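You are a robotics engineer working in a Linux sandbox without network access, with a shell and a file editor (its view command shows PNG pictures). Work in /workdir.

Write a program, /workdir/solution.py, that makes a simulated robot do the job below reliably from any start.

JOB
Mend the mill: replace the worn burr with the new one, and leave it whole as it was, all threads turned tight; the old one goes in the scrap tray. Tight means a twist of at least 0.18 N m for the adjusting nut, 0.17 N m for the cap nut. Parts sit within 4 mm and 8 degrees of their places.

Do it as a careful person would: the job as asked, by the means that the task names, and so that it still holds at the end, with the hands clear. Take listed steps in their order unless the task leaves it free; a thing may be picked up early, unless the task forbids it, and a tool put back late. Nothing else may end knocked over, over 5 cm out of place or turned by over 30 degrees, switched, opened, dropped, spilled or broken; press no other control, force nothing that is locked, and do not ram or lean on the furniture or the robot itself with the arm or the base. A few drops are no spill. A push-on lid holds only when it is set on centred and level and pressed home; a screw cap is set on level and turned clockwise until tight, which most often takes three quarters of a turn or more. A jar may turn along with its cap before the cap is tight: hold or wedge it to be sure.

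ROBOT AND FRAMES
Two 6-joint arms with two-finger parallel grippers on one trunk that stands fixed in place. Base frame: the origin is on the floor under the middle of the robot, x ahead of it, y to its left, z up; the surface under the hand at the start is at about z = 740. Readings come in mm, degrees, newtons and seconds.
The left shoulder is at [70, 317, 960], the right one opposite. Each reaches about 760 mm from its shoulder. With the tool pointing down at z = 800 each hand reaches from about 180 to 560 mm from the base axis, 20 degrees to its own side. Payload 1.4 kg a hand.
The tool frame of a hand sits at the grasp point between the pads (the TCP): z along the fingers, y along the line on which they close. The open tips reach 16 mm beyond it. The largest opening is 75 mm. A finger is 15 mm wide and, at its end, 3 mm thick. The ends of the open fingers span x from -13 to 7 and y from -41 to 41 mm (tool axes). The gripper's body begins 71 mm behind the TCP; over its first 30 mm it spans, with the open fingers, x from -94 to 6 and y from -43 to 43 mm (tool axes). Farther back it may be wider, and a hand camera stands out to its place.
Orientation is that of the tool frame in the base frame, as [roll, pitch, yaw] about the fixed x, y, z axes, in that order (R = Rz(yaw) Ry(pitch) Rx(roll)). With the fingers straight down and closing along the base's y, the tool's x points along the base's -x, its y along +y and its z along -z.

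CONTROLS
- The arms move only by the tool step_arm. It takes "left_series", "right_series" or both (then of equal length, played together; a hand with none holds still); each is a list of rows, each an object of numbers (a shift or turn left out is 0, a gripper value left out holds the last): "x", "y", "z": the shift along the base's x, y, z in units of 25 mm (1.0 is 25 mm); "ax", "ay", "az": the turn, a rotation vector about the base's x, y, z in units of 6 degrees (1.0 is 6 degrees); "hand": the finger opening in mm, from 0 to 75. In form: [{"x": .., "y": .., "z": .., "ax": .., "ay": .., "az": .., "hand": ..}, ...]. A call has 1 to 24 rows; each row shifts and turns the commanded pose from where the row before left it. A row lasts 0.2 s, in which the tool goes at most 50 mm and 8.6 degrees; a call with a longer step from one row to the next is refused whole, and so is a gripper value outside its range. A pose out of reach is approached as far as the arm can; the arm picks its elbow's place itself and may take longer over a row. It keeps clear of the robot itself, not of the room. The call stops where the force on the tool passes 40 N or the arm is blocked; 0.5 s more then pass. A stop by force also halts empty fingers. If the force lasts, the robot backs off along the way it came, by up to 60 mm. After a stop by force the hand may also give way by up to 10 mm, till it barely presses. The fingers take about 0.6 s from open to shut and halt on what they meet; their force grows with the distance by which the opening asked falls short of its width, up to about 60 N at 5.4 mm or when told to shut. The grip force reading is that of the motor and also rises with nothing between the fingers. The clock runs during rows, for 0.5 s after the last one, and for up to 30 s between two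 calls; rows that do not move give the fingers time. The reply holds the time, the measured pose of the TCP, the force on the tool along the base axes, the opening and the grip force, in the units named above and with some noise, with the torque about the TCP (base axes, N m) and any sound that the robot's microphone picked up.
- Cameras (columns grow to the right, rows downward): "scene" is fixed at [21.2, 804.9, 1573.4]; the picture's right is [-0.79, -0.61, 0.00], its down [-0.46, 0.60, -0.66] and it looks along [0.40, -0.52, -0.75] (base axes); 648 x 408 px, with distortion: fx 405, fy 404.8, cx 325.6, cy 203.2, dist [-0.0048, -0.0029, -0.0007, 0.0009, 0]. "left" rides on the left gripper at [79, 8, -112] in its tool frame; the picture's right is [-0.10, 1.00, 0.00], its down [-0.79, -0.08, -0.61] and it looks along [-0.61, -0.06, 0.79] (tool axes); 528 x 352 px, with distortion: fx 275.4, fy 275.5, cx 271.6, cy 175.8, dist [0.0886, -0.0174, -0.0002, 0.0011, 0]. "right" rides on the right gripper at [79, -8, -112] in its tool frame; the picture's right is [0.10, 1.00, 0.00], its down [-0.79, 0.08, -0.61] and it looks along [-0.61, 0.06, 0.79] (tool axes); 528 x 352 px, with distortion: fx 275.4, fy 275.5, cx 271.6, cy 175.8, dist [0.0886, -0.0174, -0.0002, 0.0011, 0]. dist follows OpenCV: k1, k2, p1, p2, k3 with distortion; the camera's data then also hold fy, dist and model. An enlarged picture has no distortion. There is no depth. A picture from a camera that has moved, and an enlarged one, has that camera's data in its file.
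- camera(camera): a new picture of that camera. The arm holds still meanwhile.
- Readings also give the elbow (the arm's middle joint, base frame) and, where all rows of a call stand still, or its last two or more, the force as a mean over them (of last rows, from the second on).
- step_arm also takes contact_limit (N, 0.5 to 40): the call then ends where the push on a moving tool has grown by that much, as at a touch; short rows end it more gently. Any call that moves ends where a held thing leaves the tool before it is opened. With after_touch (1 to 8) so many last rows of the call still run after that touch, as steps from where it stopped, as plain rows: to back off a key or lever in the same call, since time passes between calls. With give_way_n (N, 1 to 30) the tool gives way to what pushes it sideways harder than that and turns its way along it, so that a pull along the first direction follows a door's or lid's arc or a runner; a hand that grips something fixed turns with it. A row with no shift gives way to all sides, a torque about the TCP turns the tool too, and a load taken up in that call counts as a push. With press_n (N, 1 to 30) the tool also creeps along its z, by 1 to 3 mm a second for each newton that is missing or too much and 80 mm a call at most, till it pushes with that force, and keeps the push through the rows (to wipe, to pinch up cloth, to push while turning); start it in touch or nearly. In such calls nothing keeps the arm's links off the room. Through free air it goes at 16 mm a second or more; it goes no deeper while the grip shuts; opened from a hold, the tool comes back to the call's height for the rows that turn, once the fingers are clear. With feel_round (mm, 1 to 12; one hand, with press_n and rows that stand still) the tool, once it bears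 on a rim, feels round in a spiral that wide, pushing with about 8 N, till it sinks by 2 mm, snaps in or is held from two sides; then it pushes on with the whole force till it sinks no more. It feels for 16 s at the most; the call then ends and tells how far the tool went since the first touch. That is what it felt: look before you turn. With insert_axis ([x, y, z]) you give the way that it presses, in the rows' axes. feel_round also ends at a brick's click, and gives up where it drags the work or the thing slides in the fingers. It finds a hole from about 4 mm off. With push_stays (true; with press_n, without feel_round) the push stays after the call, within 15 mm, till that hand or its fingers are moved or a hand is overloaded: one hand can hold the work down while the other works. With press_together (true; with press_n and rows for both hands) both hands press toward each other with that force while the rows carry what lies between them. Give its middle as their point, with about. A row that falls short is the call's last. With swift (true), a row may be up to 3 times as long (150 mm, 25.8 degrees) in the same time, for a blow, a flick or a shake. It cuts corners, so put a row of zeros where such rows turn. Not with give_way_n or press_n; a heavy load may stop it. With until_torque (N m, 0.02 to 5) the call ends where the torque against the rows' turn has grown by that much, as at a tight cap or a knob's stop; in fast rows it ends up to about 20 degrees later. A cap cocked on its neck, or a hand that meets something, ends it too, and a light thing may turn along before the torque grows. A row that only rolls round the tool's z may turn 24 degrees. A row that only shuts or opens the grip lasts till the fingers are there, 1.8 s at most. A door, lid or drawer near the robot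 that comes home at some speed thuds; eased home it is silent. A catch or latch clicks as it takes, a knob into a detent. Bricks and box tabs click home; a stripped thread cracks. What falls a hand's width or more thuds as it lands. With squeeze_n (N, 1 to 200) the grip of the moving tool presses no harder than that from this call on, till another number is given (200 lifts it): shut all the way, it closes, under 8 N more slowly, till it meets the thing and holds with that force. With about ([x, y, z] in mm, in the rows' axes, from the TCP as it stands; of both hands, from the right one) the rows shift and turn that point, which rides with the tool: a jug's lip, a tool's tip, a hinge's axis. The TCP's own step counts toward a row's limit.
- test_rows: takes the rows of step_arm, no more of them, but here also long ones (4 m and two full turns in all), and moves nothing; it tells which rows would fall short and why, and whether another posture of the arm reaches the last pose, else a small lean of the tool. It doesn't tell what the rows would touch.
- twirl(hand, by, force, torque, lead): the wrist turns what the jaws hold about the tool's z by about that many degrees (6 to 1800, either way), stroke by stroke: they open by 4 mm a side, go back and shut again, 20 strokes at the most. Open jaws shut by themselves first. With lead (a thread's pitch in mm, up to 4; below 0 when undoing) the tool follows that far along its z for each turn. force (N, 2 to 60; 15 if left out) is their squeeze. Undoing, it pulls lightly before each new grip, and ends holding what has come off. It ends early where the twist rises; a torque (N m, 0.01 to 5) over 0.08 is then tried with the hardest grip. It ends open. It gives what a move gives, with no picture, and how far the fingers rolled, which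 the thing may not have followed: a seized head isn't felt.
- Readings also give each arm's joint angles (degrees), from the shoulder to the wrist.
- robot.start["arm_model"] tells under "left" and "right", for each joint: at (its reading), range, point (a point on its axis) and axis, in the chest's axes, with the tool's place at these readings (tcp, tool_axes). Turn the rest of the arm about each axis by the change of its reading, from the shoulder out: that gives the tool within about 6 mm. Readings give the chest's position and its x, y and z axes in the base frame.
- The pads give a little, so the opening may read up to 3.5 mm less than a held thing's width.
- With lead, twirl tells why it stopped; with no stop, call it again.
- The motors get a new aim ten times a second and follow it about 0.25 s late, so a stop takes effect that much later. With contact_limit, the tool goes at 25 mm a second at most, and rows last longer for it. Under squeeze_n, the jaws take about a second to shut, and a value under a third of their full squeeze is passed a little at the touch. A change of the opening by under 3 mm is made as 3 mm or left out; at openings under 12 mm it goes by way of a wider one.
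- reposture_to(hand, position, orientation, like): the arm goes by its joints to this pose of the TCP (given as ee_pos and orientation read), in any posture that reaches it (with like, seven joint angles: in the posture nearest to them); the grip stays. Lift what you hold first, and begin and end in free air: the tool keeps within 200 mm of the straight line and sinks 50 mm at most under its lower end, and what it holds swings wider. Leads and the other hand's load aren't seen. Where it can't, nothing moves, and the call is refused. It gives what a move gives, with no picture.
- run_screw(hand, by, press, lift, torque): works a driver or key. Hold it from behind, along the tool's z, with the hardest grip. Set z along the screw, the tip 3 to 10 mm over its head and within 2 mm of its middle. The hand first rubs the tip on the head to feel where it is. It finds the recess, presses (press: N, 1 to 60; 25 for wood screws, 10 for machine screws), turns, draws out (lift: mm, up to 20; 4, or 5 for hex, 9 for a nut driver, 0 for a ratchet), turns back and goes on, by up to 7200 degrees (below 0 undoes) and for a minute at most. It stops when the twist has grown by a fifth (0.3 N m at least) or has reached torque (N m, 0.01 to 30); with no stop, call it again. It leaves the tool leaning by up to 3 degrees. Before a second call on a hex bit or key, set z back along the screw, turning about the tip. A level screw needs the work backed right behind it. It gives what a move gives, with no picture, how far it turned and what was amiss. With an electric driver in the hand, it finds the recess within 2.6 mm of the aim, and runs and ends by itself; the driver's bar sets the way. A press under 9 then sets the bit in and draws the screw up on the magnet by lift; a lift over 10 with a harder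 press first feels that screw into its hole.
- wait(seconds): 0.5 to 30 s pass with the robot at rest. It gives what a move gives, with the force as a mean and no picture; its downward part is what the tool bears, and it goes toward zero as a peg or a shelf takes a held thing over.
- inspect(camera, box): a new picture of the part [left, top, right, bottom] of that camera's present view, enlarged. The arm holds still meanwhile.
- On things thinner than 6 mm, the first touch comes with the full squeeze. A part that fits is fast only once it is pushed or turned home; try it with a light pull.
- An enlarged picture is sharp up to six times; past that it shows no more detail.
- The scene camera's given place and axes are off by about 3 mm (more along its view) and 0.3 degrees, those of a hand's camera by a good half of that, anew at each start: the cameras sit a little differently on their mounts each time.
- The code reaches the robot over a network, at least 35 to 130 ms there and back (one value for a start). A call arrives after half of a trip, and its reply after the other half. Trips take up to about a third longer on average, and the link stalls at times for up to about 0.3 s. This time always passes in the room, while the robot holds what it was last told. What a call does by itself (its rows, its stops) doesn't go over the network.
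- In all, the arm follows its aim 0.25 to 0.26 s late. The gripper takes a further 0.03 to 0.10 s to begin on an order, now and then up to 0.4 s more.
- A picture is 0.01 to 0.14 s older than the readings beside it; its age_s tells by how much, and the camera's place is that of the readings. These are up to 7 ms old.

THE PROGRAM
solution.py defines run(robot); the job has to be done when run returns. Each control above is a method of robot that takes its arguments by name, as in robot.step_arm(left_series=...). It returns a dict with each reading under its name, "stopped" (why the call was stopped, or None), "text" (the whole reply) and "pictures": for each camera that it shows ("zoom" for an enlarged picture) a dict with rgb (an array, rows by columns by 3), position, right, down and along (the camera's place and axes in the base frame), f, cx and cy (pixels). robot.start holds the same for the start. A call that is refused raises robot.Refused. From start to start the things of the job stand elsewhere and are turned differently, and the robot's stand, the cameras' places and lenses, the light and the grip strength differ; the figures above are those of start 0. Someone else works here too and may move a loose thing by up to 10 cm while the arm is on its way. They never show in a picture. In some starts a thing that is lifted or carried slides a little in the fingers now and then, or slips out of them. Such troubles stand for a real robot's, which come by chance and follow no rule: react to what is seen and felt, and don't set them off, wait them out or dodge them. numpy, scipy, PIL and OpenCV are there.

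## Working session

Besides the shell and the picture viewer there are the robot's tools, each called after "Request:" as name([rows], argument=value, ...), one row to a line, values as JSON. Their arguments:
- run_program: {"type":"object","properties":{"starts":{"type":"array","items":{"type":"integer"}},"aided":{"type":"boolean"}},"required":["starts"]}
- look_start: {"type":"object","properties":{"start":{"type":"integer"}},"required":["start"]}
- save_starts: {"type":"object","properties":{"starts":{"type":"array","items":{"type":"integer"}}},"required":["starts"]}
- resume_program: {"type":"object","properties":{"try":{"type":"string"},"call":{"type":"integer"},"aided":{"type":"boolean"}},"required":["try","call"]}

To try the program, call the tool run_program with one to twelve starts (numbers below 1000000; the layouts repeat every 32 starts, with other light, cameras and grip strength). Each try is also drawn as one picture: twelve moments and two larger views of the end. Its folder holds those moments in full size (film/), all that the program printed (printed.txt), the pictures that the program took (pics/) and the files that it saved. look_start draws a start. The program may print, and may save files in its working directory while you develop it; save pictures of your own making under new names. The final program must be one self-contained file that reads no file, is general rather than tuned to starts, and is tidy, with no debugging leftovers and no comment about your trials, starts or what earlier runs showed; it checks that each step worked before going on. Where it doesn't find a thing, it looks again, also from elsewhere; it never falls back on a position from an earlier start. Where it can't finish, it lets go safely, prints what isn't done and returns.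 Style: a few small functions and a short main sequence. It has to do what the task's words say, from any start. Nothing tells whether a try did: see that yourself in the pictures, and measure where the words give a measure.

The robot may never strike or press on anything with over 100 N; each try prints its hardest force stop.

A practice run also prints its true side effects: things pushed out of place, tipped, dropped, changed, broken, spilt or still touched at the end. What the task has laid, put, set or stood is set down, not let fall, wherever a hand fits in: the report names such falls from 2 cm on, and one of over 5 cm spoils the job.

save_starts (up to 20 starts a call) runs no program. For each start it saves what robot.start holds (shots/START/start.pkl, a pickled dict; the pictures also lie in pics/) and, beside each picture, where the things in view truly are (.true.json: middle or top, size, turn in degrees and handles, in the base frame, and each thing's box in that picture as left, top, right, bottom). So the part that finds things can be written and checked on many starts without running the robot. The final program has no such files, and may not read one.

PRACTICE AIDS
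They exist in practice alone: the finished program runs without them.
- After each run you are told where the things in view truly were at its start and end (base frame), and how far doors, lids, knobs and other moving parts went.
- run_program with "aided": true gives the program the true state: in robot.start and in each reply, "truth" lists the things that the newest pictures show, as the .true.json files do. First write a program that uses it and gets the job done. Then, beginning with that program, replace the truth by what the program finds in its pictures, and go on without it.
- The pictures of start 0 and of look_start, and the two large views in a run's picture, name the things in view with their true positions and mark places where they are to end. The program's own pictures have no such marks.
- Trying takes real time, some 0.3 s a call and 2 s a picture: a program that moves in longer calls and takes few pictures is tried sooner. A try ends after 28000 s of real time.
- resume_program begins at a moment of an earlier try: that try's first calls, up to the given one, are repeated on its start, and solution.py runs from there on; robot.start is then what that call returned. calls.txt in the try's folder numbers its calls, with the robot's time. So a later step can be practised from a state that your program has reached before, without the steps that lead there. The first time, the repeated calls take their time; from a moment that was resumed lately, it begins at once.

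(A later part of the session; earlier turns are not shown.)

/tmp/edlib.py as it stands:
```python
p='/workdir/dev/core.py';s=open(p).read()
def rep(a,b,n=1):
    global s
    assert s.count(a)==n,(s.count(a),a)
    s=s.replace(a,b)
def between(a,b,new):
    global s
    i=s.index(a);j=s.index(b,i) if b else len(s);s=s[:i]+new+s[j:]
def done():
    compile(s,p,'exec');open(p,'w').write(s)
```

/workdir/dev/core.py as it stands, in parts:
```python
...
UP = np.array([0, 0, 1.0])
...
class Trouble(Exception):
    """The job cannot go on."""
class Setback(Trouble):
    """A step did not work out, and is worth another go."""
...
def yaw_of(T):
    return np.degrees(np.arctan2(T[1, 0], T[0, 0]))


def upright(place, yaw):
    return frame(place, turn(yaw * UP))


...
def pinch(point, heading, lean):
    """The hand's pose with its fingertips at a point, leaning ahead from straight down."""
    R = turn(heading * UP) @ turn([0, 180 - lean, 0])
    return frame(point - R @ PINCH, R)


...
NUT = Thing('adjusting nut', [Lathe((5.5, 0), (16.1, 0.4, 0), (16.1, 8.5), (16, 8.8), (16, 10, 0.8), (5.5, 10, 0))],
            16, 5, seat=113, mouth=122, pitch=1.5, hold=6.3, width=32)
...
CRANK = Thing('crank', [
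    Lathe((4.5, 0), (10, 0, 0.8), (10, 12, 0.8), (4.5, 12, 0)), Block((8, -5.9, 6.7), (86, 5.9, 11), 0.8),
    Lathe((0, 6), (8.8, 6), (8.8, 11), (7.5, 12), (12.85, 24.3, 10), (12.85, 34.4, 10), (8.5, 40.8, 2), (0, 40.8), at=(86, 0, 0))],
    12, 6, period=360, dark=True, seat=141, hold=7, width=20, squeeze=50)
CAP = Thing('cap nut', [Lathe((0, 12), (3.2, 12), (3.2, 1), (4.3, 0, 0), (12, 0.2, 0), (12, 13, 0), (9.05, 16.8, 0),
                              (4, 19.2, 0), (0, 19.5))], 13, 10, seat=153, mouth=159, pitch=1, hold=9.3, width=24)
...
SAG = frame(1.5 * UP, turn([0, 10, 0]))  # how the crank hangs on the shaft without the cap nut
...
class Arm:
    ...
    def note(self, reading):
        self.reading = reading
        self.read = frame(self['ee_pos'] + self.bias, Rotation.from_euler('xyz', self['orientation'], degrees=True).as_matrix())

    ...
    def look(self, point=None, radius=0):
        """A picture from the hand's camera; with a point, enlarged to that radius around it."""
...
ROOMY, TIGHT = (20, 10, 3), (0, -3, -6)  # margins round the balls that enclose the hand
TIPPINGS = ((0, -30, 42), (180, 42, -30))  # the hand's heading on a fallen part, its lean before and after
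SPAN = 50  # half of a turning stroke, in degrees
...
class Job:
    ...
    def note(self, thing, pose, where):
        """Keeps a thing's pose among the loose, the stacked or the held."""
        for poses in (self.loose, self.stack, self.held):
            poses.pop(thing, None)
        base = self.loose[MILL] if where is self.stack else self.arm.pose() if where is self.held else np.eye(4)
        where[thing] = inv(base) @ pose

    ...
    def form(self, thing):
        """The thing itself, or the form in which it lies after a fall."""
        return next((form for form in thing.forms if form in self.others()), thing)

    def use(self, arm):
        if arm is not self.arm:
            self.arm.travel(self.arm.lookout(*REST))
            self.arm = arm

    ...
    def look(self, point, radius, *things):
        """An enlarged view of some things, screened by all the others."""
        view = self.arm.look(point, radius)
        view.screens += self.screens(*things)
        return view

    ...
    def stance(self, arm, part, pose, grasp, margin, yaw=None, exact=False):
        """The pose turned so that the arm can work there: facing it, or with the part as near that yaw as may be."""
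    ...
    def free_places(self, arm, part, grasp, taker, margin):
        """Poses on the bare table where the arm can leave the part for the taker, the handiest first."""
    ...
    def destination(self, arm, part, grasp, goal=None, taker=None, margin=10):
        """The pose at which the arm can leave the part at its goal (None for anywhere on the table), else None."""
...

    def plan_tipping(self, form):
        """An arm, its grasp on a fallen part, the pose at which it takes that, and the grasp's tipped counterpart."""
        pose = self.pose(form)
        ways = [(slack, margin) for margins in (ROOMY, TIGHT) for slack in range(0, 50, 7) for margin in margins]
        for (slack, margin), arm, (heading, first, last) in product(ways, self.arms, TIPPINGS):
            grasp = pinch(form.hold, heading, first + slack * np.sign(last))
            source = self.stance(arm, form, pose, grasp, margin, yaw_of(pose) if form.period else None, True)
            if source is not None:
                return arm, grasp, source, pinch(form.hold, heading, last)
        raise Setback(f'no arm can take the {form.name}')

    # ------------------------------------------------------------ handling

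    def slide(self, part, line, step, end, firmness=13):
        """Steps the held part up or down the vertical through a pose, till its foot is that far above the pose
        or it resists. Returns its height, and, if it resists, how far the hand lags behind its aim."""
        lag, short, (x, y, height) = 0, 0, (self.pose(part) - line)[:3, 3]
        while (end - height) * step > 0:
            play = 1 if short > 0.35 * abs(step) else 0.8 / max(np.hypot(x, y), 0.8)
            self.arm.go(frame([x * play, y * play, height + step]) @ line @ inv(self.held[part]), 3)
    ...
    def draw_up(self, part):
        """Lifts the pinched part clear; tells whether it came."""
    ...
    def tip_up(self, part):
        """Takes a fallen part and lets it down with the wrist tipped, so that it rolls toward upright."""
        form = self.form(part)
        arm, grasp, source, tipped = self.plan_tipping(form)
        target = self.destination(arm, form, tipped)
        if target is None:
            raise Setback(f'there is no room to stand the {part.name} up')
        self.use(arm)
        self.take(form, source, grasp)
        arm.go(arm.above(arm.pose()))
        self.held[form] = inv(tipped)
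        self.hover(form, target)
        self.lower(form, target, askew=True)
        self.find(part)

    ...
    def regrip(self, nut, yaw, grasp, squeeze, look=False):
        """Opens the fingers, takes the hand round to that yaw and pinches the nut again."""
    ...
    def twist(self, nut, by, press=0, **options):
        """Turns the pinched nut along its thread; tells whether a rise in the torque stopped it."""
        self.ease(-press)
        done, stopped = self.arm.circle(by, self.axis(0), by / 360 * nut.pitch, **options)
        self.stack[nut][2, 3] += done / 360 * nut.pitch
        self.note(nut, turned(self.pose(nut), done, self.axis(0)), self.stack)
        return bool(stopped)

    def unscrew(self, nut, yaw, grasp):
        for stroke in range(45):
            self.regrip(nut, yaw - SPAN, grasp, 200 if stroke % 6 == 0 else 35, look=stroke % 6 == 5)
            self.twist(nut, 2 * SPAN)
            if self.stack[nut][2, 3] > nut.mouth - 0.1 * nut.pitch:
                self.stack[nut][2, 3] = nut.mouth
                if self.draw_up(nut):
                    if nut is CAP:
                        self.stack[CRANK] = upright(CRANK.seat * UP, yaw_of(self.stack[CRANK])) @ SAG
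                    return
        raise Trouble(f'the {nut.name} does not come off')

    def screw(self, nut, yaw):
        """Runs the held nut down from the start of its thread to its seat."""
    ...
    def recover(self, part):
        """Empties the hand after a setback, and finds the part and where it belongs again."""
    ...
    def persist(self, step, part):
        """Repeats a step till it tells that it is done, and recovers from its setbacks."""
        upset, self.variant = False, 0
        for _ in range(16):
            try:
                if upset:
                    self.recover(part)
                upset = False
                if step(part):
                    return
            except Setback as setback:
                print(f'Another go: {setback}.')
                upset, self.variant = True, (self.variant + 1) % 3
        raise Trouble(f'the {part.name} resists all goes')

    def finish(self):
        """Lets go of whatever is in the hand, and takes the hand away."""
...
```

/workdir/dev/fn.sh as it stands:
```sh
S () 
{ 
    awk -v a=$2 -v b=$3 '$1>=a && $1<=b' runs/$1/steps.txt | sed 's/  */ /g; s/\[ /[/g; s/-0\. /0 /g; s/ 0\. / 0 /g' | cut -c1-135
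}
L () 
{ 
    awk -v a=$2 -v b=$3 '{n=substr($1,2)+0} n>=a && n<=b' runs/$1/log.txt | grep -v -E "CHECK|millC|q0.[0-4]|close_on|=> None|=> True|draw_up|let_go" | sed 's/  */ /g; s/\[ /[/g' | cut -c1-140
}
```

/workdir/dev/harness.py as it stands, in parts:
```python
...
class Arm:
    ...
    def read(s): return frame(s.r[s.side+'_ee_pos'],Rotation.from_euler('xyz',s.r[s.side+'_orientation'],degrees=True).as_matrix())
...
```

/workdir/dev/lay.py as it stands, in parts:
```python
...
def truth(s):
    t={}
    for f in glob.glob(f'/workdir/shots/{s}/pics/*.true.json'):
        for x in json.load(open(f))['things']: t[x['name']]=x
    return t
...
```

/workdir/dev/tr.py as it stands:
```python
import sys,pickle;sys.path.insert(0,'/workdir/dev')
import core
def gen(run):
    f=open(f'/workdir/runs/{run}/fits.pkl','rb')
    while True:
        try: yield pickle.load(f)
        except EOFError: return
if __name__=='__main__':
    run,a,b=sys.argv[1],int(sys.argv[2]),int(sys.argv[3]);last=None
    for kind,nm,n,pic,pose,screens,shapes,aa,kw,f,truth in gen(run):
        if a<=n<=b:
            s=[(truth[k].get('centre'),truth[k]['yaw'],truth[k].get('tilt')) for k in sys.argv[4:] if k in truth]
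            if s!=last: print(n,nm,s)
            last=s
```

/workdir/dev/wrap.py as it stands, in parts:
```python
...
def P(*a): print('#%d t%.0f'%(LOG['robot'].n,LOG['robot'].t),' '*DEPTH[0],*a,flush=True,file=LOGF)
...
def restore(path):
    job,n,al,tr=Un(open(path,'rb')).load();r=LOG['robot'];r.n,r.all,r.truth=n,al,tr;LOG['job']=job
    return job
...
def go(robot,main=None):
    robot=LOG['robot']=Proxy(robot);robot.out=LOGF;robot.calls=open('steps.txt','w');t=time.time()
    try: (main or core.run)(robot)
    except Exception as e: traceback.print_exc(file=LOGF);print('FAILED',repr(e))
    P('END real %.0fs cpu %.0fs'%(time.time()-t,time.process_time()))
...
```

```bash
cd /workdir; cat runs/037_start104/printed.txt | head -30; grep -n -E "plan_tipping|=> \((left|right)|CHECKPOINT|Another" runs/037_start104/log.txt | sed 's/  */ /g; s/\[ /[/g' | cut -c1-200 | head -90
```

```text
Another go: the spacer is not where it should be.
Another go: stopped in row 7 (left hand): the held thing left the tool; the commanded pose is now the measured one.
Another go: stopped in row 7 (left hand): the held thing left the tool; the commanded pose is now the measured one.
Stopped: the cap nut resists all goes. Not done: fit the cap nut, lock the cap nut
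42:#79 t85 CHECKPOINT 79 examine crank
47:#84 t90 CHECKPOINT 84 remove cap nut
50:#84 t90 => (left, [-3.6 0. 20.8]y180t15, [423.6 45. 893. ]y-37t0, [424. 212. 740.]y-15t0, None)
166:#250 t370 CHECKPOINT 250 remove crank
169:#250 t370 => (left, [-3.6 0. 18.5]y180t15, [423.6 45. 882.5]y-85t10, [264. 4. 740.]y-58t0, None)
204:#312 t439 CHECKPOINT 313 remove cover
207:#312 t439 => (left, [-3.6 0. 37.5]y180t15, [423.6 45. 850. ]y-37t0, [440. 308. 740.]y0t0, None)
230:#355 t486 CHECKPOINT 356 remove adjusting nut
233:#355 t486 => (left, [-3.6 0. 17.8]y180t15, [423.6 45. 853. ]y-37t0, [280. 68. 740.]y-49t0, None)
353:#515 t771 CHECKPOINT 517 remove spacer
356:#515 t771 => (left, [-3.6 0. 17.8]y180t15, [423.6 45. 844. ]y-37t0, [360. 180. 740.]y-24t0, None)
379:#559 t818 CHECKPOINT 561 scrap worn burr
382:#562 t826 => (left, [-3.6 0. 33.5]y180t15, [423.6 45. 818. ]y-37t0, [248. -92. 740.]y-91t0, None)
407:#610 t885 => (right, [-3.6 0. 33.5]y180t15, [248.4 -92.8 742.8]y58t0, [477.7 -217.1 744. ]y10t0, scrap tray)
427:#645 t924 CHECKPOINT 660 fit new burr
430:#645 t924 => (left, [-4.6 0. 33.1]y180t20, [457.6 -83.9 740. ]y-26t0, [423.6 45. 818. ]y-37t0, mill)
451:#708 t991 CHECKPOINT 723 fit spacer
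454:#708 t991 => (left, [-3.6 0. 17.8]y180t15, [360.2 180.4 739.2]y-24t0, [423.6 45. 844. ]y-37t0, mill)
458:#718 t1001 CHECKPOINT 733 recover spacer
475:#762 t1051 => (left, [-5.5 0. 17. ]y180t25, [448.9 159.7 740. ]y-91t0, [423.6 45. 844. ]y-17t0, mill)
496:#816 t1107 CHECKPOINT 831 fit adjusting nut
499:#816 t1107 => (left, [-3.6 0. 17.8]y180t15, [280.1 67.5 739.2]y-49t0, [423.6 45. 853. ]y-37t0, mill)
612:#1003 t1431 CHECKPOINT 1019 tighten adjusting nut
616:#1003 t1431 => (left, [-3.6 0. 17.8]y180t15, [423.6 45. 852.6]y-37t0, [423.6 45. 853. ]y-37t0, mill)
626:#1026 t1455 CHECKPOINT 1042 fit cover
629:#1026 t1455 => (left, [-3.6 0. 37.5]y180t15, [440.4 307.9 739.7]y0t1, [423.6 45. 850. ]y-37t0, mill)
650:#1075 t1507 CHECKPOINT 1091 fit crank
653:#1075 t1507 => (left, [-3.6 0. 18.5]y180t15, [266.3 0.4 740. ]y-57t0, [423.6 45. 881. ]y-85t0, mill)
674:#1122 t1553 CHECKPOINT 1139 point crank
680:#1127 t1557 CHECKPOINT 1144 fit cap nut
683:#1127 t1557 => (left, [-3.6 0. 20.8]y180t15, [424.4 213.2 739.1]y-15t1, [423.6 45. 893. ]y-37t0, mill)
691:#1140 t1576 CHECKPOINT 1157 recover cap nut
747:#1177 t1619 plan_tipping fallen cap nut
748:#1177 t1619 => (left, [5.6 0. 24.1]y180t30, [402.4 194.3 740. ]y11t0, [-8.4 0. 22.1]y180t42)
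809:#1243 t1686 plan_tipping fallen cap nut
810:#1243 t1686 => (left, [-4.4 0. 23.2]y180t19, [400.2 169.5 740. ]y-24t0, [-8.4 0. 20.6]y180t42)
876:#1304 t1761 plan_tipping fallen cap nut
877:#1304 t1761 => (left, [-4.4 0. 23.2]y180t19, [412.4 161.5 740. ]y-24t0, [-8.4 0. 20.6]y180t42)
923:#1356 t1821 plan_tipping fallen cap nut
924:#1356 t1821 => (left, [5.6 0. 24.1]y180t30, [432.6 157.8 740. ]y27t0, [-8.4 0. 22.1]y180t42)
990:#1430 t1901 plan_tipping fallen cap nut
991:#1430 t1901 => (left, [-4.4 0. 23.2]y180t19, [398.3 163.7 740. ]y-25t0, [-8.4 0. 20.6]y180t42)
1090:#1521 t2004 plan_tipping fallen cap nut
1091:#1521 t2004 => (left, [-3. 0. 23.6]y180t12, [413.7 164.2 740. ]y-21t0, [-8.4 0. 20.6]y180t42)
1137:#1576 t2075 plan_tipping fallen cap nut
1138:#1576 t2075 => (left, [5.6 0. 24.1]y180t30, [436.2 153.6 740. ]y47t0, [-8.4 0. 22.1]y180t42)
1199:#1642 t2146 plan_tipping fallen cap nut
1200:#1642 t2146 => (left, [-4.4 0. 23.2]y180t19, [406. 170. 740.]y-26t0, [-8.4 0. 20.6]y180t42)
1246:#1691 t2210 plan_tipping fallen cap nut
1247:#1691 t2210 => (left, [5.6 0. 24.1]y180t30, [433.1 153.2 740. ]y47t0, [-8.4 0. 22.1]y180t42)
1302:#1754 t2278 plan_tipping fallen cap nut
1303:#1754 t2278 => (left, [-4.4 0. 23.2]y180t19, [404.5 169.8 740. ]y-25t0, [-8.4 0. 20.6]y180t42)
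1364:#1809 t2338 plan_tipping fallen cap nut
1365:#1809 t2338 => (left, [-4.4 0. 23.2]y180t19, [415.3 161.2 740. ]y-24t0, [-8.4 0. 20.6]y180t42)
1431:#1872 t2414 plan_tipping fallen cap nut
1432:#1872 t2414 => (left, [-4.4 0. 23.2]y180t19, [412.9 161.9 740. ]y-25t0, [-8.4 0. 20.6]y180t42)
1478:#1925 t2474 plan_tipping fallen cap nut
1479:#1925 t2474 => (left, [8.4 -0. 22.1]y-0t42, [432.7 148.4 740. ]y126t0, [-5.6 0. 24.1]y-0t30)
1487:#1941 t2495 CHECKPOINT 1958 recover cap nut
1524:#1967 t2524 plan_tipping fallen cap nut
1525:#1967 t2524 => (left, [8.4 -0. 22.1]y-0t42, [426.4 146.8 740. ]y126t0, [-5.6 0. 24.1]y-0t30)
1565:#2015 t2580 plan_tipping fallen cap nut
1566:#2015 t2580 => (left, [8.4 -0. 20.6]y-0t42, [265.3 16.1 740. ]y100t0, [-5.6 0. 22.6]y-0t30)
```

```bash
cd /workdir; . dev/fn.sh; cat runs/037_start103/printed.txt | head; L 037_start103 440 560 | head -90
```

```text
Another go: stopped in row 4 (left hand): the held thing left the tool; the commanded pose is now the measured one.
Another go: the mill is not where it was.
Another go: stopped in row 4 (left hand): the held thing left the tool; the commanded pose is now the measured one.
#440 t607 => False F [-3.8 4.4 0.1] [-0.22 -0.12 -0.1 ] w 30.4
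#445 t614 twist adjusting nut 100
#446 t618 => False F [3.9 -1.2 1.3] [-0.25 0.04 -0.11] w 30.7
#450 t624 twist adjusting nut 100
#451 t628 => False F [-2. 3.7 -0.6] [-0.13 -0.05 -0.08] w 30.9
#455 t634 twist adjusting nut 100
#456 t638 => False F [-2.8 2.9 -0.5] [-0.09 -0.03 -0.13] w 30.2
#459 t644 twist adjusting nut 100
#460 t647 => False F [-3.5 4.1 0.3] [-0.27 -0.02 -0.09] w 30.7
#463 t653 twist adjusting nut 100
#464 t656 => False F [1.8 -0.8 0.2] [-0.25 -0.05 -0.11] w 30.9
#468 t661 see nut q0.86 [0.1 0. -0.1 0.1 -0.2 -0. ] n 206
#470 t663 twist adjusting nut 100
#471 t667 => False F [-1.1 0.7 0.4] [-0.09 -0.07 -0.09] w 30.4
#475 t673 twist adjusting nut 100
#476 t677 => False F [-3.2 2.1 0.8] [0.02 -0.09 -0.11] w 30.4
#480 t683 twist adjusting nut 100
#481 t687 => False F [-5.2 4.7 -0.4] [-0.25 -0.16 -0.08] w 30.9
#486 t694 twist adjusting nut 100
#487 t698 => False F [-0.4 0.5 1.2] [-0.14 -0.04 -0.15] w 30.4
#490 t704 twist adjusting nut 100
#491 t707 => False F [-1. 2.5 2.9] [-0.06 0.07 -0.11] w 30.4
#495 t714 twist adjusting nut 100
#496 t717 => False F [-2. 2.4 -0.1] [-0.09 -0.02 -0.05] w 30.9
#496 t717 slide adjusting nut [383.6 74.8 862. ]y16t0 6 10
#499 t720 => (12.93, 0) F [-0.8 0.9 -1.4] [-0.04 0. 0. ] w 30.9
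#499 t720 slide adjusting nut [383.6 74.8 862. ]y16t0 10 50.00
#501 t724 recover adjusting nut
#501 t724 empty_hand adjusting nut
#508 t731 carry adjusting nut None
#508 t731 plan adjusting nut None
#508 t731 => (left, [-4.6 0. 17.4]y180t20, [383.6 74.8 862. ]y-14t0, [376. 484. 740.]y34t0, None)
#508 t731 take adjusting nut [383.6 74.8 862. ]y-14t0 [-4.6 0. 17.4]y180t20
#516 t738 see nut q0.85 [-0. 0. -0. 0. -0.2 -0. ] n 199
#516 t738 unscrew adjusting nut -14.22 [-4.6 0. 17.4]y180t20
#519 t743 twist adjusting nut 100
#520 t747 => False F [-5.5 5.7 0.9] [-0.13 -0.1 -0.27] w 30.4
#520 t747 slide adjusting nut [383.6 74.8 862. ]y34t0 6 10
#523 t751 => (14.53, 0) F [2.4 -2.2 -0.6] [0.02 -0.04 0.05] w 30.4
#523 t751 slide adjusting nut [383.6 74.8 862. ]y34t0 10 50.00
#527 t756 => (53.54, 0) F [-0.6 0.1 -2.4] [-0.01 -0.07 0.02] w 30.4
#529 t757 see nut q0.96 [-6. 2.9 -1.1 0.2 -0.1 -0. ] n 196
#529 t757 set_down adjusting nut [376. 484. 740.]y34t0
#533 t763 see nut q0.84 [-0.1 0.3 0.1 -0. -0.4 -0. ] n 192
#533 t763 see nut q0.84 [-0.1 0.3 0.1 -0. -0.5 -0. ] n 190
#534 t765 slide adjusting nut [376. 484. 740.]y34t0 -5 -30 13
#540 t771 => (-0.61, 10.47) F [-2.4 -1.5 9.3] [-0.03 0.22 0.02] w 30.4
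#544 t774 see nut q0.97 [-0.2 0.2 -0.8 0.3 -0.1 0. ] n 206
#544 t774 carry spacer None
#544 t774 plan spacer None
#544 t774 => (left, [-3.6 0. 17.8]y180t15, [383.6 74.8 844. ]y-34t0, [312. -60. 740.]y-56t0, None)
#544 t774 take spacer [383.6 74.8 844. ]y-34t0 [-3.6 0. 17.8]y180t15
#551 t785 recover spacer
#551 t785 empty_hand spacer
```

```bash
cd /workdir; . dev/fn.sh; python3 dev/tr.py 037_start103 460 600 "coffee mill" "adjusting nut" | cut -c1-200; S 037_start103 496 530
```

```text
467 mill [([369.0, 86.0, 822.0], -86.0, 0), ([369.0, 86.0, 865.0], 166.0, 0)]
508 mill [([369.0, 86.0, 822.0], -86.0, 0), ([369.0, 86.0, 867.0], 42.0, 0)]
529 nut [([362.0, 82.0, 822.0], -47.0, 0), ([363.0, 84.0, 925.0], 83.0, 0)]
533 nut [([362.0, 82.0, 822.0], -47.0, 0), ([373.0, 487.0, 787.0], 82.0, 1)]
544 nut [([362.0, 82.0, 822.0], -47.0, 0), ([373.0, 485.0, 745.0], 82.0, 0)]
496 717 l 15 [-1.3 -5.1 0.5 -3.5 4.1 99.9] -> [366.3 75.3 882.1] [-176.9 15.9 -163.7] [-2. 2.4 -0.1] [-0.09 -0.02 -0.05] 30.9
497 718 l 3 [0 0 6. 0 0 0.] -> [366. 75.2 885.6] [-177.2 15.7 -163.7] [-0.4 1.1 -1.2] [0. 0 -0.04] 30.9
498 719 l 2 [-0.1 0.1 6. -0.2 -0.3 -0.1] -> [366.9 74.6 891.6] [-176.7 16. -163.6] [1.7 -1.6 -0.3] [-0.06 0.01 -0.01] 30.9
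499 720 l 3 [-0.1 0.1 6. 0.2 0.1 0 ] -> [365.3 75.7 895. ] [-176.9 15.9 -163.7] [-0.8 0.9 -1.4] [-0.04 0 0. ] 30.9
500 722 l 4 [0.2 0 10. 0 0 0 ] -> [365.6 76.2 905.7] [-177. 15.7 -163.6] [-1.8 1.4 -1.8] [-0.01 -0.07 -0.01] 30.9
501 724 l 4 [0.1 -0.2 10. 0 -0.2 -0.1] -> [366.7 76.5 917.9] [-176.9 16.2 -163.4] [-0.2 0.2 0.3] [0.08 -0.05 0.03] 5.7
503 726 l 1 [0. 0 0. 0 0. 0.] -> [366.7 76.4 918. ] [-176.9 16.2 -163.4] [-0.3 0.8 0.3] [0.02 -0.01 -0.03] 45.8
504 727 l 2 [-0.1 0.1 19.9 0 0 0 ] -> [366.4 76.7 934. ] [-177.3 16. -163.6] [-1.2 1.8 -2.5] [-0.02 -0.04 0.02] 45.8
505 728 l 2 [-0.1 0.1 45.2 0 0 0 ] -> [366.5 76.9 980. ] [-177.3 16. -163.5] [-3.5 1.8 -3. ] [-0.04 -0.03 0.01] 45.8
506 730 l 8 [-58.3 41.3 -1. 1.1 -2.2 -49.9] -> [309.4 117. 981.9] [-178.5 18.3 146.5] [1.5 -1.6 1.2] [0.07 0.02 0.08] 74.6
507 731 l 1 [-1.2 1.3 -2.9 0.4 0.2 -0.2] -> [307.9 118.8 979.3] [-178.7 17.9 146.1] [1.9 -1.4 1.7] [0.08 0.01 0.03] 74.6
509 734 l 1 [0. 0 0 0 0 0.] -> [307.9 118.9 979.2] [-178.7 17.9 146.1] [1.3 -1.1 -0.3] [0.05 0 0.04] 74.6
510 735 l 3 [56.6 -41.7 1. -2.9 -3.8 20.1] -> [362.2 80.1 980.3] [-177.3 22.5 166.6] [-2.1 0.8 -0.8] [0.02 -0.11 0.03] 45.5
511 736 l 2 [2.4 -3. -38.8 0.2 0 0.1] -> [366.1 74.5 943.7] [-177.2 22.8 166.5] [3.8 -1.6 2.7] [-0.02 0.09 -0.01] 45.8
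513 737 l 3 [-1.9 2.3 -40.1 0.4 0.2 0.2] -> [364.4 76.8 903.8] [-177.4 22.3 166.8] [-4.2 3.2 -0.3] [-0.05 -0.04 0.04] 45.8
514 738 l 4 [-0.1 -0.3 -20. 0 -0.2 -0.1] -> [365.6 76.5 884.1] [-177.7 22.5 166.7] [3.8 -2.2 1.7] [0.07 0.06 0.01] 45.8
517 740 l 1 [0. 0 0. 0 0. 0.] -> [364.6 76.6 882.5] [-177.7 22.4 166.7] [1.2 -0.8 -0.1] [0.05 0.05 0.04] 42.6
518 742 l 8 [1.8 4.5 1.2 1.6 -2.1 -50. ] -> [366.2 80.8 882.8] [179.1 22.9 115.8] [-7. 2.7 -0.6] [-0.01 -0.11 0.05] 42.6
519 743 l 1 [0. 0 0. 0 0. 0.] -> [366.7 80.4 883.1] [179.1 23.1 115.6] [-0.7 0.8 1.2] [0.06 -0.03 0.03] 30.2
520 747 l 15 [-0.1 -7.4 -1. -3.5 4.5 100. ] -> [362.1 73.3 880.4] [-177.1 19.1 -144.5] [-5.5 5.7 0.9] [-0.13 -0.1 -0.27] 30.4
521 748 l 3 [0 0 6. 0 0 -0.] -> [362.9 72.1 883.7] [-177. 19. -143.7] [-1.6 0 -0.8] [-0.09 -0.03 -0.07] 30.4
522 749 l 3 [-0.1 0.1 6. 0.1 0 -0.8] -> [363.2 73.2 887.7] [-177.5 19.3 -144.1] [-0.5 0.3 -2.1] [-0.03 -0.05 0.04] 30.4
523 751 l 3 [-0.3 0.2 6.1 -0.4 -0.1 -0.5] -> [363.2 73.2 894.9] [-176.9 19.5 -144.4] [2.4 -2.2 -0.6] [0.02 -0.04 0.05] 30.4
524 752 l 4 [-0.4 0.1 10. -0.1 0.4 0 ] -> [363. 73.8 903.4] [-177.1 19.2 -144.4] [-0.5 0.2 -1.9] [0. -0.03 0.02] 30.4
525 753 l 4 [-0.3 -0.1 10. -0.1 0.1 -0.1] -> [362.6 74. 913.5] [-177.1 19.2 -144.4] [0.1 0 -1.2] [-0.03 -0.01 0.01] 30.4
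526 755 l 4 [-0.1 0 10. -0.1 0.1 -0.1] -> [363.3 73.8 923.8] [-177.3 19.1 -144.5] [-0.5 -0.6 -1.3] [-0.02 -0.03 -0.03] 30.4
527 756 l 4 [-0.6 -0.1 10. -0.2 -0.1 -0.1] -> [362.8 74.4 933.9] [-177. 19.1 -144.5] [-0.6 0.1 -2.4] [-0.01 -0.07 0.02] 30.4
528 757 l 1 [-0.9 -0.9 4.4 0.1 0.1 0 ] -> [361.9 74.4 938.7] [-177. 19.1 -144.6] [0.1 0.1 -1.9] [-0.02 -0.03 0.01] 30.4
530 758 l 2 [-0.1 0.1 40.2 0 0 0 ] -> [361.9 74. 978.8] [-177. 19.1 -144.6] [-4.2 4.2 -3.3] [-0.02 -0.05 -0.02] 30.4
```

```bash
cd /workdir; . dev/fn.sh; python3 dev/tr.py 037_start104 1135 2100 "cap nut" | cut -c1-120 | head -90
```

```text
1136 cap [([416.0, 214.0, 750.0], -85.0, 0)]
1147 mill [([396.0, 192.0, 750.0], 23.0, 180)]
1201 cap2 [([385.0, 190.0, 750.0], 22.0, 179)]
1223 mill [([394.0, 168.0, 752.0], 67.0, 90)]
1256 cap1 [([392.0, 168.0, 789.0], 62.0, 91)]
1278 mill [([408.0, 164.0, 752.0], 68.0, 90)]
1319 cap1 [([406.0, 166.0, 788.0], 59.0, 91)]
1341 mill [([425.0, 158.0, 750.0], -11.0, 180)]
1382 cap2 [([408.0, 155.0, 750.0], -13.0, 178)]
1404 mill [([395.0, 165.0, 752.0], -114.0, 89)]
1445 cap1 [([392.0, 167.0, 789.0], -114.0, 91)]
1467 mill [([408.0, 165.0, 752.0], -111.0, 88)]
1539 cap1 [([407.0, 166.0, 789.0], -110.0, 90)]
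1561 mill [([428.0, 154.0, 750.0], -78.0, 180)]
1600 cap2 [([431.0, 156.0, 750.0], -79.0, 176)]
1622 mill [([400.0, 169.0, 752.0], -114.0, 89)]
1655 cap1 [([397.0, 169.0, 789.0], -116.0, 91)]
1676 mill [([425.0, 154.0, 750.0], -148.0, 180)]
1714 cap2 [([421.0, 153.0, 750.0], -150.0, 177)]
1736 mill [([399.0, 169.0, 752.0], 67.0, 90)]
1767 cap1 [([397.0, 169.0, 789.0], 73.0, 91)]
1789 mill [([410.0, 161.0, 752.0], 60.0, 87)]
1824 cap1 [([405.0, 161.0, 789.0], 62.0, 89)]
1846 mill [([409.0, 165.0, 752.0], 67.0, 90)]
1889 cap1 [([406.0, 167.0, 786.0], 76.0, 92)]
1910 mill [([425.0, 149.0, 750.0], 107.0, 180)]
1948 mill [([419.0, 148.0, 750.0], 103.0, 180)]
1981 cap2 [([417.0, 148.0, 786.0], 103.0, 179)]
2002 mill [([260.0, 19.0, 752.0], 11.0, 90)]
2029 cap1 [([257.0, 20.0, 790.0], 9.0, 90)]
2051 mill [([261.0, 25.0, 750.0], -67.0, 0)]
```

```bash
cd /workdir; . dev/fn.sh; L 037_start104 1243 1356 | head -70; ls runs/037_start104/v12[2-9]*cap* runs/037_start104/v13[0-5]*cap* | head -80
```

```text
#1243 t1686 carry cap nut mill
#1243 t1686 tip_up cap nut
#1243 t1686 plan_tipping fallen cap nut
#1243 t1686 => (left, [-4.4 0. 23.2]y180t19, [400.2 169.5 740. ]y-24t0, [-8.4 0. 20.6]y180t42)
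#1243 t1686 take fallen cap nut [400.2 169.5 740. ]y-24t0 [-4.4 0. 23.2]y180t19
#1247 t1699 see cap1 q0.72 [-0. 0. 0. 0. -0.1 0.2] n 203
#1250 t1702 see cap1 q0.85 [-0.1 0. 0.1 0. -0.3 0.2] n 272
#1256 t1708 see cap1 q0.78 [-0. -0. 0. 0. -0.1 -0. ] n 226
#1256 t1708 see cap1 q0.78 [0.6 0.9 0.2 0.1 -2.7 -0.8] n 225
#1261 t1716 slide fallen cap nut [408. 164. 740.]y-23t0 -5 -30 10
#1271 t1726 => (0.86, 14.36) F [-5.8 2.3 7.4] [-0.14 -0.04 0.02] w 22.9
#1274 t1731 search cap nut
#1296 t1750 see cap1 q0.74 [-0. -0. 0.1 0. -0.3 -0.1] n 192
#1296 t1750 see cap2 q0.54 [1.2 -0.5 -2.2 0.3 0.1 0. ] n 160
#1304 t1761 see cap q0.50 [-0.8 0.4 1.1 -0.2 0.1 0. ] n 196
#1304 t1761 see cap1 q0.84 [-6.7 1.2 -1.2 -0.1 -0.7 -24.5] n 172
#1304 t1761 see cap2 q0.53 [-5. 0.6 -4.4 0.1 0.1 0. ] n 149
#1304 t1761 carry cap nut mill
#1304 t1761 tip_up cap nut
#1304 t1761 plan_tipping fallen cap nut
#1304 t1761 => (left, [-4.4 0. 23.2]y180t19, [412.4 161.5 740. ]y-24t0, [-8.4 0. 20.6]y180t42)
#1304 t1761 take fallen cap nut [412.4 161.5 740. ]y-24t0 [-4.4 0. 23.2]y180t19
#1308 t1770 see cap1 q0.72 [3.9 2.3 -4.6 0. -0.2 1.2] n 206
#1311 t1772 see cap1 q0.80 [-0.1 0. 0.1 0. -0.2 -0. ] n 269
#1319 t1780 see cap1 q0.80 [-1.8 -0.1 2.3 -0. -2.3 -1.6] n 224
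#1319 t1780 see cap1 q0.80 [-0. 0. 0. 0. -0. -0.] n 225
#1324 t1788 slide fallen cap nut [408. 164. 740.]y-23t0 -5 -30 10
#1334 t1798 => (-0.18, 13.47) F [-3.6 1.6 6.4] [-0.04 0.06 -0.02] w 22.8
#1337 t1802 search cap nut
#1356 t1821 see cap q0.54 [-0.6 0.7 1.8 0.2 0.4 0.1] n 219
#1356 t1821 see cap2 q0.85 [0.3 -0.1 -0.5 0.3 0.6 0.2] n 162
#1356 t1821 carry cap nut mill
#1356 t1821 tip_up cap nut
#1356 t1821 plan_tipping fallen cap nut
#1356 t1821 => (left, [5.6 0. 24.1]y180t30, [432.6 157.8 740. ]y27t0, [-8.4 0. 22.1]y180t42)
#1356 t1821 take fallen cap nut [432.6 157.8 740. ]y27t0 [5.6 0. 24.1]y180t30
runs/037_start104/v1225_242_cap.jpg
runs/037_start104/v1225_243_cap1.jpg
runs/037_start104/v1225_244_cap2.jpg
runs/037_start104/v1226_245_cap.jpg
runs/037_start104/v1226_246_cap1.jpg
runs/037_start104/v1226_247_cap2.jpg
runs/037_start104/v1227_248_cap.jpg
runs/037_start104/v1227_249_cap1.jpg
runs/037_start104/v1227_250_cap2.jpg
runs/037_start104/v1228_251_cap.jpg
runs/037_start104/v1228_252_cap1.jpg
runs/037_start104/v1228_253_cap2.jpg
runs/037_start104/v1229_254_cap.jpg
runs/037_start104/v1229_255_cap1.jpg
runs/037_start104/v1229_256_cap2.jpg
runs/037_start104/v1230_257_cap.jpg
runs/037_start104/v1230_258_cap1.jpg
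runs/037_start104/v1230_259_cap2.jpg
runs/037_start104/v1231_260_cap.jpg
runs/037_start104/v1231_261_cap1.jpg
runs/037_start104/v1231_262_cap2.jpg
runs/037_start104/v1232_263_cap.jpg
runs/037_start104/v1232_264_cap1.jpg
runs/037_start104/v1232_265_cap2.jpg
runs/037_start104/v1238_267_cap.jpg
runs/037_start104/v1238_268_cap1.jpg
runs/037_start104/v1238_269_cap2.jpg
runs/037_start104/v1239_270_cap.jpg
runs/037_start104/v1239_271_cap1.jpg
runs/037_start104/v1239_272_cap2.jpg
runs/037_start104/v1240_273_cap.jpg
runs/037_start104/v1240_274_cap1.jpg
runs/037_start104/v1240_275_cap2.jpg
runs/037_start104/v1241_276_cap.jpg
runs/037_start104/v1241_277_cap1.jpg
runs/037_start104/v1241_278_cap2.jpg
runs/037_start104/v1242_279_cap.jpg
runs/037_start104/v1242_280_cap1.jpg
runs/037_start104/v1242_281_cap2.jpg
runs/037_start104/v1243_282_cap.jpg
runs/037_start104/v1243_283_cap1.jpg
runs/037_start104/v1243_284_cap2.jpg
runs/037_start104/v1247_285_cap1.jpg
runs/037_start104/v1250_286_cap1.jpg
runs/037_start104/v1256_287_cap1.jpg
runs/037_start104/v1256_288_cap1.jpg
runs/037_start104/v1280_290_cap.jpg
runs/037_start104/v1280_291_cap1.jpg
runs/037_start104/v1280_292_cap2.jpg
runs/037_start104/v1281_293_cap.jpg
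runs/037_start104/v1281_294_cap1.jpg
runs/037_start104/v1281_295_cap2.jpg
runs/037_start104/v1282_296_cap.jpg
runs/037_start104/v1282_297_cap1.jpg
runs/037_start104/v1282_298_cap2.jpg
runs/037_start104/v1283_299_cap.jpg
runs/037_start104/v1283_300_cap1.jpg
runs/037_start104/v1283_301_cap2.jpg
runs/037_start104/v1284_302_cap.jpg
runs/037_start104/v1284_303_cap1.jpg
runs/037_start104/v1284_304_cap2.jpg
runs/037_start104/v1285_305_cap.jpg
runs/037_start104/v1285_306_cap1.jpg
runs/037_start104/v1285_307_cap2.jpg
runs/037_start104/v1286_308_cap.jpg
runs/037_start104/v1286_309_cap1.jpg
runs/037_start104/v1286_310_cap2.jpg
runs/037_start104/v1287_311_cap.jpg
runs/037_start104/v1287_312_cap1.jpg
runs/037_start104/v1287_313_cap2.jpg
runs/037_start104/v1293_315_cap.jpg
runs/037_start104/v1293_316_cap1.jpg
runs/037_start104/v1293_317_cap2.jpg
runs/037_start104/v1294_318_cap.jpg
runs/037_start104/v1294_319_cap1.jpg
runs/037_start104/v1294_320_cap2.jpg
runs/037_start104/v1295_321_cap.jpg
runs/037_start104/v1295_322_cap1.jpg
runs/037_start104/v1295_323_cap2.jpg
runs/037_start104/v1296_324_cap.jpg
```

```bash
cd /workdir; cat > /tmp/e1.py <<'EOF'
exec(open('/tmp/edlib.py').read())
between('    def plan_tipping(self, form):','    # ------------------------------------------------------------ handling','''    def plan_tipping(self, form):
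        """An arm, its grasp on a fallen part and that grasp tipped, and the poses at which it takes and leaves the part.
        It is left with room for a full tipping; one that can be tipped only a little is merely taken there."""
        pose = self.pose(form)
        ways = [(slack, margin) for margins in (ROOMY, TIGHT) for slack in range(0, 71, 7) for margin in margins]
        for (slack, margin), arm, (heading, first, last) in product(ways, self.arms, TIPPINGS):
            full, grasp = (pinch(form.hold, heading, first + less * np.sign(last)) for less in (0, slack))
            source = self.stance(arm, form, pose, grasp, margin, yaw_of(pose) if form.period else None, True)
            tipped = pinch(form.hold, heading, last) if slack < 25 else grasp
            for target in () if source is None else self.free_places(arm, form, tipped, arm, max(margin, 3)):
                if self.stance(arm, form, target, full, margin + 10, yaw_of(target), True) is not None:
                    return arm, grasp, tipped, source, target
        raise Setback(f'no arm can stand the {form.name} up')

''')
rep('''        arm, grasp, source, tipped = self.plan_tipping(form)
        target = self.destination(arm, form, tipped)
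        if target is None:
            raise Setback(f'there is no room to stand the {part.name} up')
        self.use(arm)
''','''        arm, grasp, tipped, source, target = self.plan_tipping(form)
        self.use(arm)
''')
rep('''            self.twist(nut, 2 * SPAN)
            if self.stack[nut][2, 3] > nut.mouth - 0.1 * nut.pitch:
''','''            if stroke or self.stack[nut][2, 3] < nut.mouth - 1:
                self.twist(nut, 2 * SPAN, **{'until_torque': 0.3} if stroke % 6 else {})
            if self.stack[nut][2, 3] > nut.mouth - (0.1 * nut.pitch if stroke else 1):
''')
rep('for _ in range(16):','for _ in range(24):')
done()
EOF
python3 /tmp/e1.py; grep CHECKPOINT runs/037_start103/log.txt | head -12;  grep CHECKPOINT runs/037_start104/log.txt | tail -4; sed -n 500,512p runs/037_start103/calls.txt | cut -c1-150; grep -n "twist.*100" -A1 runs/037_start10[0-8]/log.txt | grep "=>" | awk '{print $(NF-2)}' | tr -d ']' | sort -n | head -30 | tr '\n' ' '
```

```text
#75 t75  CHECKPOINT 75 examine crank
#80 t79  CHECKPOINT 80 remove cap nut
#260 t365  CHECKPOINT 260 remove crank
#320 t430  CHECKPOINT 320 remove cover
#358 t470  CHECKPOINT 358 remove adjusting nut
#501 t724  CHECKPOINT 501 recover adjusting nut
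#544 t774  CHECKPOINT 544 remove spacer
#551 t785  CHECKPOINT 551 recover spacer
#621 t867  CHECKPOINT 621 scrap worn burr
#711 t967  CHECKPOINT 713 fit new burr
#768 t1025  CHECKPOINT 770 fit spacer
#817 t1070  CHECKPOINT 819 fit adjusting nut
#1122 t1553  CHECKPOINT 1139 point crank
#1127 t1557  CHECKPOINT 1144 fit cap nut
#1140 t1576  CHECKPOINT 1157 recover cap nut
#1941 t2495  CHECKPOINT 1958 recover cap nut
500 721.7 s step_arm
501 723.9 s step_arm
502 725.4 s wait
503 726.4 s step_arm
504 727.4 s step_arm
505 728.3 s step_arm
506 730.5 s step_arm
507 731.2 s step_arm
508 731.3 s inspect
509 733.5 s step_arm
510 734.7 s step_arm
511 735.7 s step_arm
512 735.8 s inspect
-0.27 -0.16 -0.15 -0.15 -0.15 -0.14 -0.14 -0.14 -0.14 -0.14 -0.14 -0.13 -0.13 -0.13 -0.13 -0.13 -0.13 -0.13 -0.13 -0.13 -0.13 -0.13 -0.13 -0.13 -0.12 -0.12 -0.12 -0.12 -0.12 -0.12 
```

```bash
cd /workdir; cat > /tmp/e1.py <<'EOF'
exec(open('/tmp/edlib.py').read())
between('    def unscrew(self, nut, yaw, grasp):','    def screw(self','''    def unscrew(self, nut, yaw, grasp):
        """Undoes a nut stroke by stroke and lifts it off; one that has slipped back on the shaft may need no stroke."""
        for stroke in range(45):
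            self.regrip(nut, yaw - SPAN, grasp, 200 if stroke % 6 == 0 else 35, look=stroke % 6 == 5)
            height = self.stack[nut][2, 3]
            slipped = stroke == 0 and height > nut.mouth - 1
            stopped = slipped or self.twist(nut, 2 * SPAN, until_torque=5 if height < nut.seat + 1 else 0.25)
            if self.stack[nut][2, 3] > nut.mouth - (1 if stopped else 0.1 * nut.pitch):
                self.stack[nut][2, 3] = nut.mouth
                if self.draw_up(nut):
                    if nut is CAP:
                        self.stack[CRANK] = upright(CRANK.seat * UP, yaw_of(self.stack[CRANK])) @ SAG
                    return
        raise Trouble(f'the {nut.name} does not come off')

''')
done()
EOF
python3 /tmp/e1.py; cat > solution.py <<'EOF'
import sys;sys.path.insert(0,'/workdir/dev')
from wrap import *
def main(robot):
    j=restore('/workdir/runs/037_start103/ck501.pkl')
    for a in j.arms: a.note(robot.start)
    j.recover(NUT);j.persist(j.remove,NUT);j.arm.look();P(robot.truth['coffee mill'])
def run(robot): go(robot,main)
EOF
```

```text
(no output)
```

Request:
resume_program(try="037_start103", call=501, aided=true)

```text
start 103: the program ran to its end; ended at 777 s after 50 calls; force stops 0; side effects: none; picture: runs/038_start103/film.png
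truly, at the start (base frame, mm): coffee mill middle [369.0, 86.0, 822.0], turned -86.0 degrees; grounds drawer middle [353.0, 85.0, 772.0], turned -86.0 degrees; burr middle [519.0, 156.0, 753.0], turned 35.0 degrees; copper hopper cover middle [369.0, 86.0, 865.0], turned -86.0 degrees; crank handle middle [373.0, 41.0, 901.0], turned -86.0 degrees; cap nut middle [369.0, 86.0, 903.0], turned -86.0 degrees; scrap top [489.0, -146.0, 744.0], turned -90.0 degrees; scrap tray middle [489.0, -146.0, 751.0], turned -90.0 degrees; leaflet middle [723.0, 64.0, 873.0], turned -104.0 degrees
truly, at the end (base frame, mm): coffee mill middle [369.0, 86.0, 822.0], turned -86.0 degrees; grounds drawer middle [354.0, 85.0, 772.0], turned -86.0 degrees; grinding ring middle [370.0, 86.0, 824.0], turned -86.0 degrees; burr middle [519.0, 156.0, 753.0], turned 35.0 degrees; spacer sleeve middle [370.0, 86.0, 848.0], turned -86.0 degrees; copper hopper cover middle [419.0, 378.0, 755.0], turned -34.0 degrees; crank handle middle [474.0, 281.0, 760.0], turned -2.0 degrees; adjusting nut middle [373.0, 486.0, 745.0], turned 160.0 degrees; cap nut middle [411.0, 219.0, 750.0], turned 13.0 degrees; worn burr middle [370.0, 86.0, 831.0], turned -86.0 degrees; scrap top [489.0, -146.0, 744.0], turned -90.0 degrees
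```

```bash
cd /workdir; . dev/fn.sh; L 038_start103 500 560 | head -40; python3 dev/tr.py 038_start103 460 600 "coffee mill" "adjusting nut" | cut -c1-200
```

```text
#501 t0 recover adjusting nut
#501 t0 empty_hand adjusting nut
#508 t731 carry adjusting nut None
#508 t731 plan adjusting nut None
#508 t731 => (left, [-3.6 0. 17.8]y180t15, [383.6 74.8 862. ]y-34t0, [376. 484. 740.]y34t0, None)
#508 t731 take adjusting nut [383.6 74.8 862. ]y-34t0 [-3.6 0. 17.8]y180t15
#516 t738 see nut q0.86 [0.2 -0. -0.2 0.1 -0.3 0. ] n 200
#516 t738 unscrew adjusting nut -34.22 [-3.6 0. 17.8]y180t15
#525 t748 slide adjusting nut [383.6 74.8 862. ]y-84t0 6 10
#528 t751 => (12.83, 0) F [2.2 0. -0.2] [0. 0.02 -0.04] w 30.7
#528 t751 slide adjusting nut [383.6 74.8 862. ]y-84t0 10 50.00
#532 t757 => (54.05, 0) F [-4.1 2.4 -2.9] [-0.06 -0.02 0.08] w 30.7
#534 t758 see nut q0.99 [3. -1.1 -1.5 0.1 -0.6 0. ] n 172
#534 t758 see nut q0.99 [3.3 -1.1 -0.9 0.1 -12.8 0. ] n 173
#534 t758 set_down adjusting nut [376. 484. 740.]y34t0
#538 t765 see nut q0.89 [-0.3 -0.2 0. -0.1 -0.1 -0. ] n 175
#538 t765 see nut q0.89 [-0.3 -0.2 -0. -0.1 -12.1 -0. ] n 175
#539 t767 slide adjusting nut [376. 484. 740.]y34t0 -5 -30 13
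#546 t774 => (-2.37, 13.83) F [-3. -2.1 10.1] [0.06 0.29 0.03] w 30.7
#550 t777 see nut q0.91 [-0.1 -0.4 0.7 0.3 -0.1 0. ] n 204
#551 t777 {'name': 'coffee mill', 'centre': [369.0, 86.0, 822.0], 'size': [136.0, 136.0, 165.0], 'yaw': -86.0, 'tilt': 0, 'foot_top_z': [740
#551 t777 END real 34s cpu 4s
508 mill [([369.0, 86.0, 822.0], -86.0, 0), ([369.0, 86.0, 867.0], 42.0, 0)]
534 nut [([369.0, 86.0, 822.0], -86.0, 0), ([368.0, 85.0, 922.0], 42.0, 0)]
538 nut [([369.0, 86.0, 822.0], -86.0, 0), ([373.0, 487.0, 789.0], 160.0, 1)]
550 nut [([369.0, 86.0, 822.0], -86.0, 0), ([373.0, 486.0, 745.0], 160.0, 0)]
```

```bash
cd /workdir; cat > solution.py <<'EOF'
import sys;sys.path.insert(0,'/workdir/dev')
from wrap import *
def main(robot):
    j=restore('/workdir/runs/037_start104/ck1157.pkl')
    for a in j.arms: a.note(robot.start)
    j.recover(CAP);j.persist(j.fit,CAP);j.persist(j.lock,CAP);j.finish()
def run(robot): go(robot,main)
EOF
```

```text
(no output)
```

Request:
resume_program(try="037_start104", call=1157, aided=true)

```text
start 104: the program ran to its end; ended at 11439 s after 8437 calls; force stops 0; side effects: none; picture: runs/039_start104/film.png
truly, at the start (base frame, mm): coffee mill middle [418.0, 47.0, 822.0], turned -84.0 degrees; grounds drawer middle [402.0, 46.0, 772.0], turned -84.0 degrees; burr middle [455.0, -77.0, 753.0], turned -49.0 degrees; copper hopper cover middle [418.0, 48.0, 865.0], turned -84.0 degrees; crank handle middle [423.0, 3.0, 901.0], turned -84.0 degrees; cap nut middle [418.0, 47.0, 903.0], turned -84.0 degrees; scrap top [490.0, -210.0, 744.0], turned -90.0 degrees; scrap tray middle [490.0, -210.0, 751.0], turned -90.0 degrees; leaflet middle [716.0, 95.0, 873.0], turned -100.0 degrees
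truly, at the end (base frame, mm): coffee mill middle [418.0, 47.0, 822.0], turned -84.0 degrees; grounds drawer middle [402.0, 46.0, 772.0], turned -84.0 degrees; copper hopper cover middle [418.0, 48.0, 865.0], turned -82.0 degrees; crank handle middle [423.0, 1.0, 895.0], turned -84.0 degrees; cap nut middle [405.0, 230.0, 750.0], turned 23.0 degrees; worn burr middle [478.0, -219.0, 757.0], turned 175.0 degrees; scrap top [492.0, -210.0, 744.0], turned -90.0 degrees; leaflet middle [716.0, 95.0, 873.0], turned -100.0 degrees
Another go: the fallen cap nut is not where it should be.
Another go: the fallen cap nut is not where it should be.
Another go: the fallen cap nut is not where it should be.
Another go: the fallen cap nut is not where it should be.
Another go: the fallen cap nut is not where it should be.
Another go: the fallen cap nut is not where it should be.
Another go: the fallen cap nut is not where it should be.
Another go: the fallen cap nut is not where it should be.
Another go: the fallen cap nut is not where it should be.
Another go: the fallen cap nut is not where it should be.
Another go: the fallen cap nut is not where it should be.
Another go: the fallen cap nut is not where it should be.
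Another go: the fallen cap nut is not where it should be.
Another go: the fallen cap nut is not where it should be.
Another go: the fallen cap nut is not where it should be.
Another go: the fallen cap nut is not where it should be.
Another go: the fallen cap nut is not where it should be.
Another go: the fallen cap nut is not where it should be.
Another go: the fallen cap nut is not where it should be.
Another go: the fallen cap nut is not where it should be.
Another go: the fallen cap nut is not where it should be.
Another go: the fallen cap nut is not where it should be.
Another go: the fallen cap nut is not where it should be.
FAILED Trouble('the cap nut resists all goes')
```

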